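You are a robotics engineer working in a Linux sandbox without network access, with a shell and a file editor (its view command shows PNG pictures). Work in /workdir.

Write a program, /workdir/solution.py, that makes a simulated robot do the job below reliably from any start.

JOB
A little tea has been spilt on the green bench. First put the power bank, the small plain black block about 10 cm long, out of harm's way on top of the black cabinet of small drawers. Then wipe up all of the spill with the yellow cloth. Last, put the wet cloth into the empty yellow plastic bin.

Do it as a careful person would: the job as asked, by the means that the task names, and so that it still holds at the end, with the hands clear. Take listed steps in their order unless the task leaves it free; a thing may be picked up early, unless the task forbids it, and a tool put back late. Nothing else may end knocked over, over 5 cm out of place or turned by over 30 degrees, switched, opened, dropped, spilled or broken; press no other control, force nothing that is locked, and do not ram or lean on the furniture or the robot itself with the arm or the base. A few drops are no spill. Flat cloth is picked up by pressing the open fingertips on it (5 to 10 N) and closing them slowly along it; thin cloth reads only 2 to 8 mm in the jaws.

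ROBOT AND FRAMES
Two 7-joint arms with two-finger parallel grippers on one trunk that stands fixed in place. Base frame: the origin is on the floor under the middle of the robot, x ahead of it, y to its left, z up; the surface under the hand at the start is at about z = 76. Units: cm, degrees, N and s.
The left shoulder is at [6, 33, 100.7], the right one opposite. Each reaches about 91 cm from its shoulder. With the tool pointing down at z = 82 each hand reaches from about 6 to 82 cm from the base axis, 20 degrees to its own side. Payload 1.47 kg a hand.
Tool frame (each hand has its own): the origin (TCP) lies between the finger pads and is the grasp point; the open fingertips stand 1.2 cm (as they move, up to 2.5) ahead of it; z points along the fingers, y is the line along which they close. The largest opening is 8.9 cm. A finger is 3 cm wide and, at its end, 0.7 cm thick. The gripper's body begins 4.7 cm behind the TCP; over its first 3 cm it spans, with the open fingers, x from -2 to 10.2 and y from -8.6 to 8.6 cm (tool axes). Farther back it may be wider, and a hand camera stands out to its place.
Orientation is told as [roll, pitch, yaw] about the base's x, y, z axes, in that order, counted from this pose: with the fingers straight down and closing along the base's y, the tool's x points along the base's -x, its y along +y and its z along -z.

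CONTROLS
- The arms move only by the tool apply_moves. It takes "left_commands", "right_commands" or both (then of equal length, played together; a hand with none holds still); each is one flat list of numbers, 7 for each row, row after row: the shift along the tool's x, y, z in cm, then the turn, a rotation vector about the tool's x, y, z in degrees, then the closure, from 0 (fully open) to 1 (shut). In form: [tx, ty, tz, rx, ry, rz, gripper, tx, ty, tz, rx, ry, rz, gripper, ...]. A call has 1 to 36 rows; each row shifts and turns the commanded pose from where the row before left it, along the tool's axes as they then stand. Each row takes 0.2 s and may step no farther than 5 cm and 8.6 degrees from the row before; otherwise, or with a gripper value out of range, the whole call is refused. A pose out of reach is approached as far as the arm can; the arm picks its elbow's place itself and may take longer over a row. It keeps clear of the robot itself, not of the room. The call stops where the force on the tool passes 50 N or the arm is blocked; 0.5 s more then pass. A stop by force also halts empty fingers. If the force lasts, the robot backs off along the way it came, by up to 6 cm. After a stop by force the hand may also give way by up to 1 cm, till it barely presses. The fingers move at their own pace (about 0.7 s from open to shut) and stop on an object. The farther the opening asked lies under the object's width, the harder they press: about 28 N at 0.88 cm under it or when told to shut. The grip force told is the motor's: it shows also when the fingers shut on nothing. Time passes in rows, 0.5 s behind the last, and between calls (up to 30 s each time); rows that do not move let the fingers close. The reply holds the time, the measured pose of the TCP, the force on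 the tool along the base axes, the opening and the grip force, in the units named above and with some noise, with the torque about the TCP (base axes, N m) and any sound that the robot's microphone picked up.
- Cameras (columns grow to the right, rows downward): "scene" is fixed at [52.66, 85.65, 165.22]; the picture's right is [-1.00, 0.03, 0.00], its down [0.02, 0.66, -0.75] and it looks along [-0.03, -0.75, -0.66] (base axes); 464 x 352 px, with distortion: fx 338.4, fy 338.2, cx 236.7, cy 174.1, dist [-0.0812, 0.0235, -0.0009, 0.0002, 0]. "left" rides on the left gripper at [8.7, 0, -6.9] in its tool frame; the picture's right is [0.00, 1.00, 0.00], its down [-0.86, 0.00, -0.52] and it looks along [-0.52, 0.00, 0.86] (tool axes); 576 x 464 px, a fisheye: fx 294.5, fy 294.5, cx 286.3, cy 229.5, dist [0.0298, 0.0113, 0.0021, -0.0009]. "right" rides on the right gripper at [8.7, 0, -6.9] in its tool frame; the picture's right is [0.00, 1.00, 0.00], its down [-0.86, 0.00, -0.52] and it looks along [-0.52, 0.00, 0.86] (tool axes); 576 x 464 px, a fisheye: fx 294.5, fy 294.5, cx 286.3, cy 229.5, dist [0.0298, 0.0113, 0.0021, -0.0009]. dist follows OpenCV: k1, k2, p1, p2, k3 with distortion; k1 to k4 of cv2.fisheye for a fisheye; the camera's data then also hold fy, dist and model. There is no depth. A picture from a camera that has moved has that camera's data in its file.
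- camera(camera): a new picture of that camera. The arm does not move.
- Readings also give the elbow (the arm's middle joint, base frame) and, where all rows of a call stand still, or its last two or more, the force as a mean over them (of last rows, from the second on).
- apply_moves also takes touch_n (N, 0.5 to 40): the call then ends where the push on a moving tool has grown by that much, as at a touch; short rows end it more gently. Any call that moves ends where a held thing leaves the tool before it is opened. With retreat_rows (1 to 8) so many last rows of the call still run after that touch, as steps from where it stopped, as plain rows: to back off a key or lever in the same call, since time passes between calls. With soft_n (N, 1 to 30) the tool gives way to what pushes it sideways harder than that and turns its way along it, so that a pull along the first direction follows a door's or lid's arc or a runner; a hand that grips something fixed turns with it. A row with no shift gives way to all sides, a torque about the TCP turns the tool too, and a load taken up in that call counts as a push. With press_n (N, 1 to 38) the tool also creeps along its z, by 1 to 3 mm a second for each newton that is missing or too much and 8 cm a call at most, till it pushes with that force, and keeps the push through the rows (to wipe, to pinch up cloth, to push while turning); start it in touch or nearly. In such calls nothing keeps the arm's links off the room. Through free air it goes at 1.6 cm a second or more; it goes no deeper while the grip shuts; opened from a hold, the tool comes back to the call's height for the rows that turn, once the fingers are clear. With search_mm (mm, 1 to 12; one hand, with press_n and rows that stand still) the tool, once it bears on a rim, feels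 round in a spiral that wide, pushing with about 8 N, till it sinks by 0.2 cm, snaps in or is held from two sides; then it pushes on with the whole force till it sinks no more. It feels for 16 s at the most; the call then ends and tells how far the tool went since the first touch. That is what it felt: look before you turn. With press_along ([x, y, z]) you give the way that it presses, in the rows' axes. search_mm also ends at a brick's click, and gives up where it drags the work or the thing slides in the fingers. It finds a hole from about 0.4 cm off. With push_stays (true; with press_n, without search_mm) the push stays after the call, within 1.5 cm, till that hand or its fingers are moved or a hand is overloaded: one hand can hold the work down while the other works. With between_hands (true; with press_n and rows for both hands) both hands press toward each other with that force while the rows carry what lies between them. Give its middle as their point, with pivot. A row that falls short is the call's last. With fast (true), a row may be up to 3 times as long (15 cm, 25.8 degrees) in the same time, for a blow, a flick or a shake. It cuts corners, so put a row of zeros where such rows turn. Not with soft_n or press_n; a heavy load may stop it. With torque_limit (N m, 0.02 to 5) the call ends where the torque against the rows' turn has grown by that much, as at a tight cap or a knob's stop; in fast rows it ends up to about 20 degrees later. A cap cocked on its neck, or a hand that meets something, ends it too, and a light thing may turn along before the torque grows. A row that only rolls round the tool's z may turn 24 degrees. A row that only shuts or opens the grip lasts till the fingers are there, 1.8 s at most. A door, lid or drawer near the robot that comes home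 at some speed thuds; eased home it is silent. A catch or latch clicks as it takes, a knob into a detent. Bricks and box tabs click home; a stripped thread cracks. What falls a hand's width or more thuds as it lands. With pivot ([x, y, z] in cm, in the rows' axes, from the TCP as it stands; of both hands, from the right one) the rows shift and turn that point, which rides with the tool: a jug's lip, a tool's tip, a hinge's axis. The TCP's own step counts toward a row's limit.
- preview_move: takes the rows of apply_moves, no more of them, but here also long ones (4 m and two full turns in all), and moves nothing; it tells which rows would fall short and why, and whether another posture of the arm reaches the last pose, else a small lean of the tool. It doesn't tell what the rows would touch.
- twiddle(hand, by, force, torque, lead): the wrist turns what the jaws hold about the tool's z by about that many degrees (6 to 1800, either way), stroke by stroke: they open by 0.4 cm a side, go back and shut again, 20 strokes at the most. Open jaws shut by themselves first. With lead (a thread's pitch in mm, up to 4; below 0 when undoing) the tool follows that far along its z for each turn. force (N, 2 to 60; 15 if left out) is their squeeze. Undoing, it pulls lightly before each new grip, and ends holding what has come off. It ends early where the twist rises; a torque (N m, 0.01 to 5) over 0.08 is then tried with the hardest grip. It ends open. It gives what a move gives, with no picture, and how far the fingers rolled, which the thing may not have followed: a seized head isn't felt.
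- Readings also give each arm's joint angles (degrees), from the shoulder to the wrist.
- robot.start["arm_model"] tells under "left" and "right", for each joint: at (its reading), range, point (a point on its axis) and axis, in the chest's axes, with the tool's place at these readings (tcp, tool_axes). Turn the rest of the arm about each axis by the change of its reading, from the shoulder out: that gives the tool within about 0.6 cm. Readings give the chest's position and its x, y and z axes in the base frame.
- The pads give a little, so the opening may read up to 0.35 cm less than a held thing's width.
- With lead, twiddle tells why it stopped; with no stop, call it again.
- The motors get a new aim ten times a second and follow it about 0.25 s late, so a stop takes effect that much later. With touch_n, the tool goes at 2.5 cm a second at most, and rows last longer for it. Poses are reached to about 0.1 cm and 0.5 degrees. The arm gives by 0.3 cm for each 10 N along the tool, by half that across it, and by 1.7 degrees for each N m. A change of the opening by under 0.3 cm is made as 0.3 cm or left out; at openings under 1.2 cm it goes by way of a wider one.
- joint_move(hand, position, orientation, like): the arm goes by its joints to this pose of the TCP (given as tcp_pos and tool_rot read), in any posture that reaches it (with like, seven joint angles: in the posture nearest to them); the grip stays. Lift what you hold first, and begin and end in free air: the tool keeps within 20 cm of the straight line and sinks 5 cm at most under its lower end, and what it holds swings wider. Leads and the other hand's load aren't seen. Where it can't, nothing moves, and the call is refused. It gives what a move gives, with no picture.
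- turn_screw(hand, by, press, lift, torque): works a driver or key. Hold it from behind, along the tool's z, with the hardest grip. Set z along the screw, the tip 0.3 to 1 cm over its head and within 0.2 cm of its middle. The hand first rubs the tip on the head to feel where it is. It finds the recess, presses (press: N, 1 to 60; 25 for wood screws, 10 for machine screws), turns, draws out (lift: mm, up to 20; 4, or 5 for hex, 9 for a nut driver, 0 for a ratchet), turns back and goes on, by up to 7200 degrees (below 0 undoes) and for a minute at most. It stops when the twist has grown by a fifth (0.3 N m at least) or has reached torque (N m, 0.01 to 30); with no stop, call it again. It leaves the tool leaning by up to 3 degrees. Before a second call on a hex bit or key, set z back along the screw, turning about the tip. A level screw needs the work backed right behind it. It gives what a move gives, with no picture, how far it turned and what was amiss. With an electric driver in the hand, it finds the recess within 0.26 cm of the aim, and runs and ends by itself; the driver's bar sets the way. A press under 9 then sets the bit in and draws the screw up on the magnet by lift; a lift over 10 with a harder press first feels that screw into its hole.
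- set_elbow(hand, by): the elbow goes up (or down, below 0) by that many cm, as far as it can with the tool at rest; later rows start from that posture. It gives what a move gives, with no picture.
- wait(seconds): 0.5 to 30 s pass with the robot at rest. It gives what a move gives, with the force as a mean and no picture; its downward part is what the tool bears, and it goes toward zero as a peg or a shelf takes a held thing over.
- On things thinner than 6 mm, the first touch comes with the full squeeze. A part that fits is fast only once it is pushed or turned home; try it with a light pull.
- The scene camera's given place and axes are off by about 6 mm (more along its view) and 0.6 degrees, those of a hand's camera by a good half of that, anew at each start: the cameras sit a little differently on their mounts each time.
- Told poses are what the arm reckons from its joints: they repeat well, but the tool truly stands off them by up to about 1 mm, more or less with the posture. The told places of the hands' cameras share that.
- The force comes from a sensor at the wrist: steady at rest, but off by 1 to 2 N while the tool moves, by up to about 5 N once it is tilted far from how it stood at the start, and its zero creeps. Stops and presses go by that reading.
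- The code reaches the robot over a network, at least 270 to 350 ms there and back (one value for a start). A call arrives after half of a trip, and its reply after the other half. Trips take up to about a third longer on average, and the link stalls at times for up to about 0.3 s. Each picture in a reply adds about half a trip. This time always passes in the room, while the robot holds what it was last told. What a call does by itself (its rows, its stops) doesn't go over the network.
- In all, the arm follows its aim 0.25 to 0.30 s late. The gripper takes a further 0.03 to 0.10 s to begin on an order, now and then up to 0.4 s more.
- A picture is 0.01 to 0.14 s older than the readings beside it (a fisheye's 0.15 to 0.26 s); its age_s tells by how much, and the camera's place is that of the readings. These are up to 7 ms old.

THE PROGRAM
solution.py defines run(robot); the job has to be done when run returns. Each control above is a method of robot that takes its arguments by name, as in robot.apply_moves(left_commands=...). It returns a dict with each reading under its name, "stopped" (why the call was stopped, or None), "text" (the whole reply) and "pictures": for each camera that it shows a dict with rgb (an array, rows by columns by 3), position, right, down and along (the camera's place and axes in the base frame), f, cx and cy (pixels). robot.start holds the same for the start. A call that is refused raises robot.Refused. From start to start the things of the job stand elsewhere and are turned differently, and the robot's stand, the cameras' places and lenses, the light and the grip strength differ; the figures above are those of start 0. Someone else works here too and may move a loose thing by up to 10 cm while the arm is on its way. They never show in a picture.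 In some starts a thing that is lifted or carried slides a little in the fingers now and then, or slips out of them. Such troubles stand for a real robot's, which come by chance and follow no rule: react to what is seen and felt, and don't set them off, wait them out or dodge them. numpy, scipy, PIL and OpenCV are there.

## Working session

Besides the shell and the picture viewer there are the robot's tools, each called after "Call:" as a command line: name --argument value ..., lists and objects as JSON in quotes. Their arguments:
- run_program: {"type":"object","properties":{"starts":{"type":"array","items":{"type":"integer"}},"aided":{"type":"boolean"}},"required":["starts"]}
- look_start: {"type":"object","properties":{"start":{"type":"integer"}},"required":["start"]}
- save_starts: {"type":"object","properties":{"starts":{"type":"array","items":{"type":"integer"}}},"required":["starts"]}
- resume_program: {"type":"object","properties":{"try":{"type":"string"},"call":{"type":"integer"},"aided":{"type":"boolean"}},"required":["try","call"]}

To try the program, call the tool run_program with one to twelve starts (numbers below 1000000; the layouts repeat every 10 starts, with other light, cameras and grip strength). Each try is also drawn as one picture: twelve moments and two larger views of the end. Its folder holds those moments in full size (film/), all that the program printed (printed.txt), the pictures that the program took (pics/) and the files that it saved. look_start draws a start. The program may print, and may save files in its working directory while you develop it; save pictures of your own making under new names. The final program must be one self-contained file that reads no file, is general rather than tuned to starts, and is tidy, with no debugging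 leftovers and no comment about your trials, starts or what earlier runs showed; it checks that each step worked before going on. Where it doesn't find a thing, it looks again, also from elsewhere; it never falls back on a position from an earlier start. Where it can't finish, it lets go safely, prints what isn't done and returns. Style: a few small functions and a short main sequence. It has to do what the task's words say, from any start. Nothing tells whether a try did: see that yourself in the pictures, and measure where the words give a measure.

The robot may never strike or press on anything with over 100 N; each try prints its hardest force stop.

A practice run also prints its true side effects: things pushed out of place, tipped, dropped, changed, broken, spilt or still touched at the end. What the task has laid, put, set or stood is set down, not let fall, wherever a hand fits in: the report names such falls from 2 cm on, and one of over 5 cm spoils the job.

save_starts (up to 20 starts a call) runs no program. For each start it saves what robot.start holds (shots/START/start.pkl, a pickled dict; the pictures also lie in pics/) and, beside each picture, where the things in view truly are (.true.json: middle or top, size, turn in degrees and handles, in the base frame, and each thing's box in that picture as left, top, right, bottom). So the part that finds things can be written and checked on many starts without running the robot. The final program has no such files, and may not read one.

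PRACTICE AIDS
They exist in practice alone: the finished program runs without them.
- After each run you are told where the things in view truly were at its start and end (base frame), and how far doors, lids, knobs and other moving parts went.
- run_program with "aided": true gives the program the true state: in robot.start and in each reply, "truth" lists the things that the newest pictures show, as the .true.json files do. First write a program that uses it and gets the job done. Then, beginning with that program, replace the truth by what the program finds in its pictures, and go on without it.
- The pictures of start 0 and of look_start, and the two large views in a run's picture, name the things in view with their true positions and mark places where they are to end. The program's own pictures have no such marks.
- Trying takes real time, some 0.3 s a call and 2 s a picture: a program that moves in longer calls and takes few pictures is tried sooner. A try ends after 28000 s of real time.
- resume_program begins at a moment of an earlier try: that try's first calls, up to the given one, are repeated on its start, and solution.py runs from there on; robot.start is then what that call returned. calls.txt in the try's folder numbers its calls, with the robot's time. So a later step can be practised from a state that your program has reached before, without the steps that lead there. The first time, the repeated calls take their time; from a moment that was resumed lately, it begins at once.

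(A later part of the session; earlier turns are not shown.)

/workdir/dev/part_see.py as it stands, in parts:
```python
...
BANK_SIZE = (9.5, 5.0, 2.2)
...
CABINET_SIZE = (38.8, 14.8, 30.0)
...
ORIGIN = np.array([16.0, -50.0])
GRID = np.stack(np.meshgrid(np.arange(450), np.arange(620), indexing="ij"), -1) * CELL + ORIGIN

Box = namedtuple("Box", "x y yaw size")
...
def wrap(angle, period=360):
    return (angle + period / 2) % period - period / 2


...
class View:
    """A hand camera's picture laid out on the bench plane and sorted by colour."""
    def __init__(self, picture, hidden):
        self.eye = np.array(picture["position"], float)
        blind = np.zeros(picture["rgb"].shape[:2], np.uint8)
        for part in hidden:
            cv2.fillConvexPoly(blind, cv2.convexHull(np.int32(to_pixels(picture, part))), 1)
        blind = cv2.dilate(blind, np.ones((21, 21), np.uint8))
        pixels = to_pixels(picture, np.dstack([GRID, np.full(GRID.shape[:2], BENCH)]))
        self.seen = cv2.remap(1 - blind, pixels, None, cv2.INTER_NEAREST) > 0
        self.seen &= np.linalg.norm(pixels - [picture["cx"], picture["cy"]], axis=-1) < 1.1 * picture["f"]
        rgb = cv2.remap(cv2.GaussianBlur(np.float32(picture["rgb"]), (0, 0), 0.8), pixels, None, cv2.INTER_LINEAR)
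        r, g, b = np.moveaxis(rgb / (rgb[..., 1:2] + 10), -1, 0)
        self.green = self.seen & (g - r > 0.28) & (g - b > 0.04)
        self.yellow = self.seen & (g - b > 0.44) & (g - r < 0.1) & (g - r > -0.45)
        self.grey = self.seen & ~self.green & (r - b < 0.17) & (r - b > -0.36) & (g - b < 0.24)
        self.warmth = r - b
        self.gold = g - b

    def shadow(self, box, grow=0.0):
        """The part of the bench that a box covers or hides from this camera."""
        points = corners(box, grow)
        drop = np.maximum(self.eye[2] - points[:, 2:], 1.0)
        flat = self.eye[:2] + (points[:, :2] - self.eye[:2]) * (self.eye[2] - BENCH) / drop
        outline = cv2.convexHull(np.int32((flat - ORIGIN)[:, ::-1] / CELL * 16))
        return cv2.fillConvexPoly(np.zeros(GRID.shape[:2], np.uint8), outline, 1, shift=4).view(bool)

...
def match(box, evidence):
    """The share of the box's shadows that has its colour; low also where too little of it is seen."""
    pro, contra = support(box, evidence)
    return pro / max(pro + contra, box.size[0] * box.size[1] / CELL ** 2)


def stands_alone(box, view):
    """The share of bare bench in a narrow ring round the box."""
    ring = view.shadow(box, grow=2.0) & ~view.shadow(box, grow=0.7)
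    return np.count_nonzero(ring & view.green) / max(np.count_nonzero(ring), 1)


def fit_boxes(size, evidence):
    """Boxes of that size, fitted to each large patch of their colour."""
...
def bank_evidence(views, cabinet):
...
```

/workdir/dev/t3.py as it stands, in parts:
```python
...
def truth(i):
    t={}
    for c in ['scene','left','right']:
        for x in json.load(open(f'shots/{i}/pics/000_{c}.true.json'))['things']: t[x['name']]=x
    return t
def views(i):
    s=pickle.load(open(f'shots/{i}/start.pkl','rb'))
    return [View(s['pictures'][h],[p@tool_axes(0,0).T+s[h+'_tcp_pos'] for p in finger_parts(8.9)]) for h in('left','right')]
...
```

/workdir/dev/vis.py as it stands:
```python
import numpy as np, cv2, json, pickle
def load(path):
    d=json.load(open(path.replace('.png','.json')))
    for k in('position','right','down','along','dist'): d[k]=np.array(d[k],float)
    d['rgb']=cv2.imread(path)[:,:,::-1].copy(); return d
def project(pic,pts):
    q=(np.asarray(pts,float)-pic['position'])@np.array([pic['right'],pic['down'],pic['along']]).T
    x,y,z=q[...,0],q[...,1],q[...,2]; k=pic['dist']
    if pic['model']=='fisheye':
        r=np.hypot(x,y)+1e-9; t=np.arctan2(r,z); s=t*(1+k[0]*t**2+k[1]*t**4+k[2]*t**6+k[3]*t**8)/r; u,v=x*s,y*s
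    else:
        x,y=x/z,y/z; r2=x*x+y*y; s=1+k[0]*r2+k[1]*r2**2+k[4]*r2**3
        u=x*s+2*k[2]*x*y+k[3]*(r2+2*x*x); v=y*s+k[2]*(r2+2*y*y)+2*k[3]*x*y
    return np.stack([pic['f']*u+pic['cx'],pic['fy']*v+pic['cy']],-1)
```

View /workdir/dev/v.png

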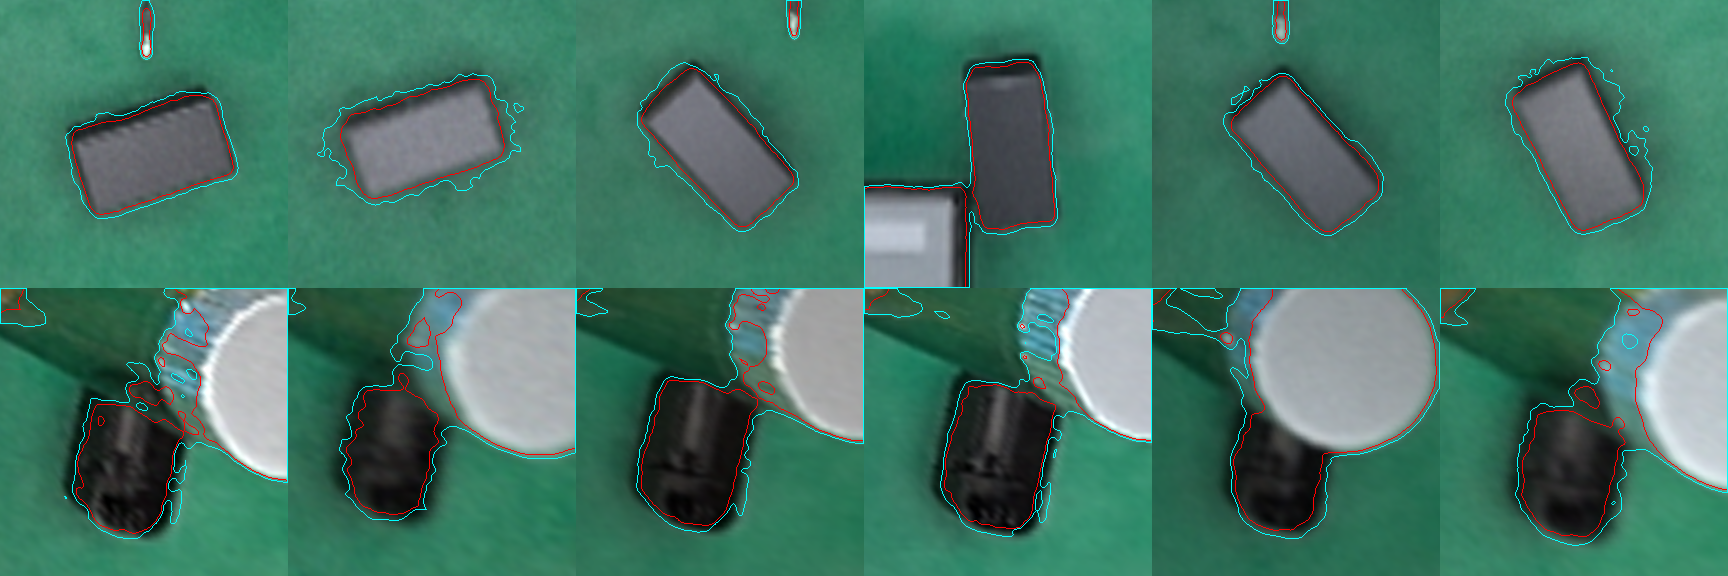

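```bash
cd /workdir; sed -i 's/        self.warmth = r - b/        self.light = rgb[..., 1]\n        self.warmth = r - b/; s/np.arange(620)/np.arange(660)/' dev/part_see.py; cat > dev/t5.py <<'E'
from t3 import *
good=[];bad=[]
for i in range(60):
    vs=views(i); t=truth(i); c=t['parts cabinet top']['top']; cab=Box(c[0],c[1],90,CABINET_SIZE); tb=t['power bank']
    for k,v in enumerate(vs):
        ev=bank_evidence([v],cab); fs=sorted(fit_boxes(BANK_SIZE,ev),key=lambda b:-match(b,ev)); done=[]
        for b in fs:
            if any(np.hypot(b.x-d.x,b.y-d.y)<4 for d in done): continue
            done.append(b); m=match(b,ev); al=stands_alone(b,v)
            ring=v.shadow(b,2)&v.green
            if m<.6 or al<.4: continue
            br=np.median(v.light[v.shadow(b)])/np.median(v.light[ring])
            e=np.array(b[:2])-tb['centre'][:2]
            (good if np.hypot(*e)<4 else bad).append([i,k,m,al,br,*(e if np.hypot(*e)<4 else b[:2]),wrap(b.yaw-tb['yaw'],180)])
np.set_printoptions(precision=2,suppress=True,linewidth=200)
g=np.array(good); print(len(g)); print(np.percentile(g[:,2:],[0,5,50,95,100],axis=0)); print(g[(g[:,2]<.8)|(g[:,3]<.8)])
b=np.array(bad); print(b[(b[:,3]>.7)])
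E
cd dev; ln -sf ../shots shots; python3 t5.py
```

```text
111
[[  0.68   0.48   0.54  -1.41  -1.49 -12.26]
 [  0.71   0.88   0.6   -0.95  -0.92  -8.66]
 [  0.8    1.     0.76  -0.16  -0.19   1.16]
 [  0.86   1.     1.     0.47   0.6   11.45]
 [  0.9    1.     1.04   0.99   1.46  15.79]]
[[  0.     0.     0.8    1.     0.77   0.16   0.2    1.16]
 [  0.     1.     0.73   1.     0.59  -0.06   0.4   -7.53]
 [  1.     1.     0.79   1.     0.66   0.4    0.48  -6.37]
 [  2.     1.     0.76   1.     0.64   0.25  -0.58  -8.26]
 [  3.     0.     0.78   0.88   0.62  -0.27  -0.06  -5.42]
 [  4.     1.     0.79   1.     0.71  -0.5   -0.39   4.58]
 [  5.     1.     0.72   1.     0.6   -0.11   0.12  12.37]
 [  8.     0.     0.75   1.     0.7   -0.14   0.41   8.68]
 [ 10.     1.     0.72   1.     0.61   0.3    0.37  -9.89]
 [ 11.     1.     0.78   1.     0.72   0.13  -0.26   8.63]
 [ 12.     1.     0.75   1.     0.64  -0.66  -1.24  -6.68]
 [ 13.     0.     0.79   0.89   0.62  -0.53   0.16  -1.47]
 [ 13.     1.     0.68   0.48   0.73   0.92   0.97  -1.47]
 [ 14.     1.     0.8    1.     0.68   0.06  -0.86   3.  ]
 [ 15.     1.     0.72   1.     0.58  -1.01   0.08  -5.  ]
 [ 17.     1.     0.79   1.     0.78  -0.11  -0.21   4.79]
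 [ 18.     0.     0.72   1.     0.67  -0.5   -0.2    5.53]
 [ 18.     1.     0.81   0.64   0.73   0.35  -0.32  15.79]
 [ 19.     1.     0.76   0.96   0.84  -0.36  -0.64  -1.  ]
 [ 20.     0.     0.77   1.     0.8   -0.31  -0.14   6.68]
 [ 20.     1.     0.69   1.     0.58  -0.2    0.19 -11.47]
 [ 21.     0.     0.8    1.     0.98   0.24  -0.05  -4.79]
 [ 21.     1.     0.75   1.     0.74   0.07  -1.11   9.42]
 [ 22.     1.     0.76   1.     0.64  -0.16  -0.37  -8.26]
 [ 23.     0.     0.73   0.89   0.6   -1.1    0.19  -7.  ]
 [ 24.     0.     0.78   1.     0.86  -0.34  -0.44  -6.68]
 [ 24.     1.     0.78   1.     0.7    0.04  -0.37   2.  ]
 [ 25.     1.     0.74   1.     0.6    0.     0.41  -6.  ]
 [ 26.     0.     0.79   0.98   0.88   0.12   0.58   1.63]
 [ 26.     1.     0.77   0.99   0.65   0.47   0.17   4.  ]
 [ 28.     0.     0.74   1.     0.69   0.12  -0.28   4.74]
 [ 29.     1.     0.79   0.89   0.78  -0.41  -0.83  -1.  ]
 [ 30.     0.     0.77   1.     0.8    0.13  -0.81   0.37]
 [ 30.     1.     0.7    1.     0.62   0.04   0.67 -11.47]
 [ 31.     1.     0.77   1.     0.72   0.27  -0.73   9.42]
 [ 32.     1.     0.76   1.     0.71   0.12   1.46  -9.05]
 [ 33.     0.     0.75   0.89   0.61  -0.88  -0.04  -1.47]
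 [ 35.     1.     0.76   1.     0.6   -0.22   0.29  -5.  ]
 [ 36.     1.     0.75   0.99   0.64  -0.96  -1.04   4.  ]
 [ 37.     1.     0.78   0.99   0.74  -0.46   0.2    6.37]
 [ 38.     0.     0.7    1.     0.67  -0.35  -0.01   7.89]
 [ 39.     1.     0.79   0.97   0.86  -0.46  -0.46  -1.  ]
 [ 40.     1.     0.71   1.     0.67  -0.81  -0.41 -10.68]
 [ 41.     1.     0.76   1.     0.7    0.09  -0.24  -4.  ]
 [ 42.     1.     0.74   1.     0.7   -0.76   0.06  -8.26]
 [ 43.     0.     0.78   0.89   0.62  -0.1    0.65  -6.21]
 [ 45.     1.     0.75   1.     0.54  -0.43   0.1   -5.  ]
 [ 46.     0.     0.78   0.99   0.83  -0.79  -0.81  -4.68]
 [ 46.     1.     0.77   0.99   0.71  -0.74  -0.22   4.  ]
 [ 47.     0.     0.79   1.     0.92   0.04  -0.42  -3.89]
 [ 47.     1.     0.77   1.     0.75  -1.08  -0.29   5.58]
 [ 48.     0.     0.71   1.     0.66  -0.58  -0.88  11.84]
 [ 48.     1.     0.83   0.59   0.75   0.99  -0.96  15.79]
 [ 50.     0.     0.76   1.     0.73  -1.01   0.48  13.79]
 [ 50.     1.     0.71   1.     0.6   -0.55   0.89 -12.26]
 [ 51.     1.     0.72   1.     0.71  -0.66  -0.13  13.37]
 [ 52.     1.     0.75   1.     0.63  -0.55  -1.49  -7.47]
 [ 54.     0.     0.79   1.     0.85  -0.2   -0.61  -4.11]
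 [ 55.     1.     0.72   1.     0.61  -0.58  -1.19  -5.  ]
 [ 56.     1.     0.8    0.99   0.71   0.15   0.13   3.21]
 [ 57.     1.     0.8    1.     0.75   0.06  -0.05   4.79]
 [ 58.     0.     0.72   1.     0.66  -0.17   0.22  11.05]]
[[  0.     0.     0.76   0.93   0.37  57.27  79.52   4.32]
 [  1.     1.     1.     0.7    0.83  99.58  68.78 -13.47]
 [  2.     0.     0.99   0.77   1.48  48.72  77.48 -73.79]
 [  5.     0.     0.76   0.86   0.58  60.28  77.49 -57.89]
 [  5.     1.     0.81   0.77   1.1  103.02  72.55  85.  ]
 [  5.     1.     0.8    0.98   0.47  61.81  79.97 -79.21]
 [  7.     1.     0.71   0.78   1.27  58.67  80.36   0.05]
 [  8.     0.     0.98   0.76   1.57  48.96  78.31  48.16]
 [  9.     0.     0.72   0.81   0.5   55.63  78.07 -10.47]
 [ 10.     0.     0.7    0.88   0.41  56.32  78.27  14.58]
 [ 11.     0.     0.73   0.79   1.38  48.82  80.34  76.53]
 [ 12.     0.     0.98   0.8    1.7   52.26  77.86 -74.58]
 [ 13.     0.     1.     0.7    1.35  49.98  75.98  -0.68]
 [ 13.     1.     0.65   0.74   1.29  50.13  79.55  14.32]
 [ 15.     0.     0.66   0.91   0.51  61.61  78.2  -68.16]
 [ 15.     1.     0.93   0.78   1.02 102.87  72.39  85.79]
 [ 15.     1.     0.78   0.98   0.46  61.32  80.28 -80.79]
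 [ 17.     0.     0.99   0.74   1.41  56.36  77.01 -12.58]
 [ 17.     1.     0.82   0.84   1.   103.74  62.27  65.58]
 [ 18.     0.     0.98   0.77   1.56  50.45  78.61  45.  ]
 [ 19.     0.     0.77   0.85   0.39  55.82  78.76 -11.26]
 [ 20.     0.     0.76   0.81   0.52  55.72  78.24  19.32]
 [ 22.     0.     0.67   0.83   1.4   48.56  80.66 -72.21]
 [ 25.     1.     0.78   1.     0.45  62.24  80.2  -29.68]
 [ 27.     1.     0.65   0.74   0.92 103.43  63.38  64.  ]
 [ 28.     0.     0.79   0.85   1.32  49.37  80.23  48.16]
 [ 28.     0.     0.6    0.93   0.35  56.13  71.21   8.68]
 [ 29.     0.     0.77   0.95   0.34  58.19  80.08 -35.74]
 [ 31.     0.     0.96   0.82   1.62  49.57  78.14  86.  ]
 [ 35.     0.     0.86   0.83   1.66  60.33  78.32 -17.63]
 [ 35.     1.     0.84   0.75   1.01 102.85  73.04  85.  ]
 [ 35.     1.     0.82   0.97   0.43  61.47  80.14 -78.42]
 [ 37.     1.     1.     0.77   0.97 101.84  61.24  64.  ]
 [ 38.     0.     0.78   0.84   1.45  49.78  80.25  45.  ]
 [ 39.     0.     0.74   0.85   0.42  55.81  78.29 -10.47]
 [ 39.     1.     0.69   0.97   0.42  56.14  78.88 -34.95]
 [ 40.     1.     0.75   0.9    0.43  55.15  79.4    3.53]
 [ 41.     0.     0.99   0.85   1.55  49.64  79.39  86.79]
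 [ 44.     1.     0.95   0.8    1.39  51.25  78.2  -30.16]
 [ 45.     0.     0.78   0.85   0.96  60.97  77.77 -56.32]
 [ 45.     1.     1.     0.77   1.04 102.83  72.47  87.37]
 [ 46.     0.     0.87   0.96   1.61 104.28  38.08 -74.95]
 [ 47.     1.     0.98   0.77   0.89 101.62  61.44  64.  ]
 [ 48.     0.     0.99   0.85   1.39  49.44  78.3   48.16]
 [ 49.     0.     0.66   0.84   0.57  56.33  77.71 -14.42]
 [ 49.     1.     0.74   0.95   0.42  56.7   78.85 -32.58]
 [ 50.     0.     0.69   0.93   0.53  55.12  79.37   9.84]
 [ 51.     0.     0.98   0.82   1.51  50.21  78.02  87.58]
 [ 52.     0.     0.98   0.86   1.47  50.18  78.92 -73.  ]
 [ 53.     0.     0.62   0.92   0.34  56.7   66.   -29.11]
 [ 55.     0.     0.78   0.89   0.53  60.71  77.07 -60.26]
 [ 55.     1.     1.     0.72   0.83 100.4   70.11  87.37]
 [ 57.     1.     0.82   0.82   1.03 103.82  63.22  64.  ]
 [ 59.     0.     0.68   0.87   0.5   56.11  78.21 -16.79]]
```

```bash
cd /workdir/dev; cat > t6.py <<'E'
from t3 import *
from vis import load
def maps(v):
    w=np.float32(v.green); small=lambda a: cv2.blur(cv2.blur(np.float32(a),(61,61)),(61,61))
    ex=v.warmth-small(v.warmth*w)/(small(w)+1e-3)
    cl=cv2.morphologyEx(v.light,cv2.MORPH_CLOSE,np.ones((7,7),np.uint8)); dark=1-v.light/(cl+1)
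    a=cv2.applyColorMap(np.uint8(np.clip((ex+.1)/.4,0,1)*255),cv2.COLORMAP_JET); a[~v.green]=0
    b=cv2.applyColorMap(np.uint8(np.clip(dark/.4,0,1)*255),cv2.COLORMAP_JET); b[~v.seen]=0
    return a[20:290,130:560],b[20:290,130:560]
A=[];B=[]
for i in (6,1,37,45):
    a,b=maps(views(i)[0]); A.append(a);B.append(b)
C=[]
for n in ('050','060','070'):
    p=load(f'../runs/004_start0/pics/{n}_right.png'); C.append(maps(View(p,[]))[0])
C.append(maps(View(load('../runs/004_start0/pics/077_left.png'),[]))[0])
cv2.imwrite('v.png',np.vstack([np.hstack(x) for x in(A,B,C)]))
E
python3 t6.py
```

```text
(no output)
```

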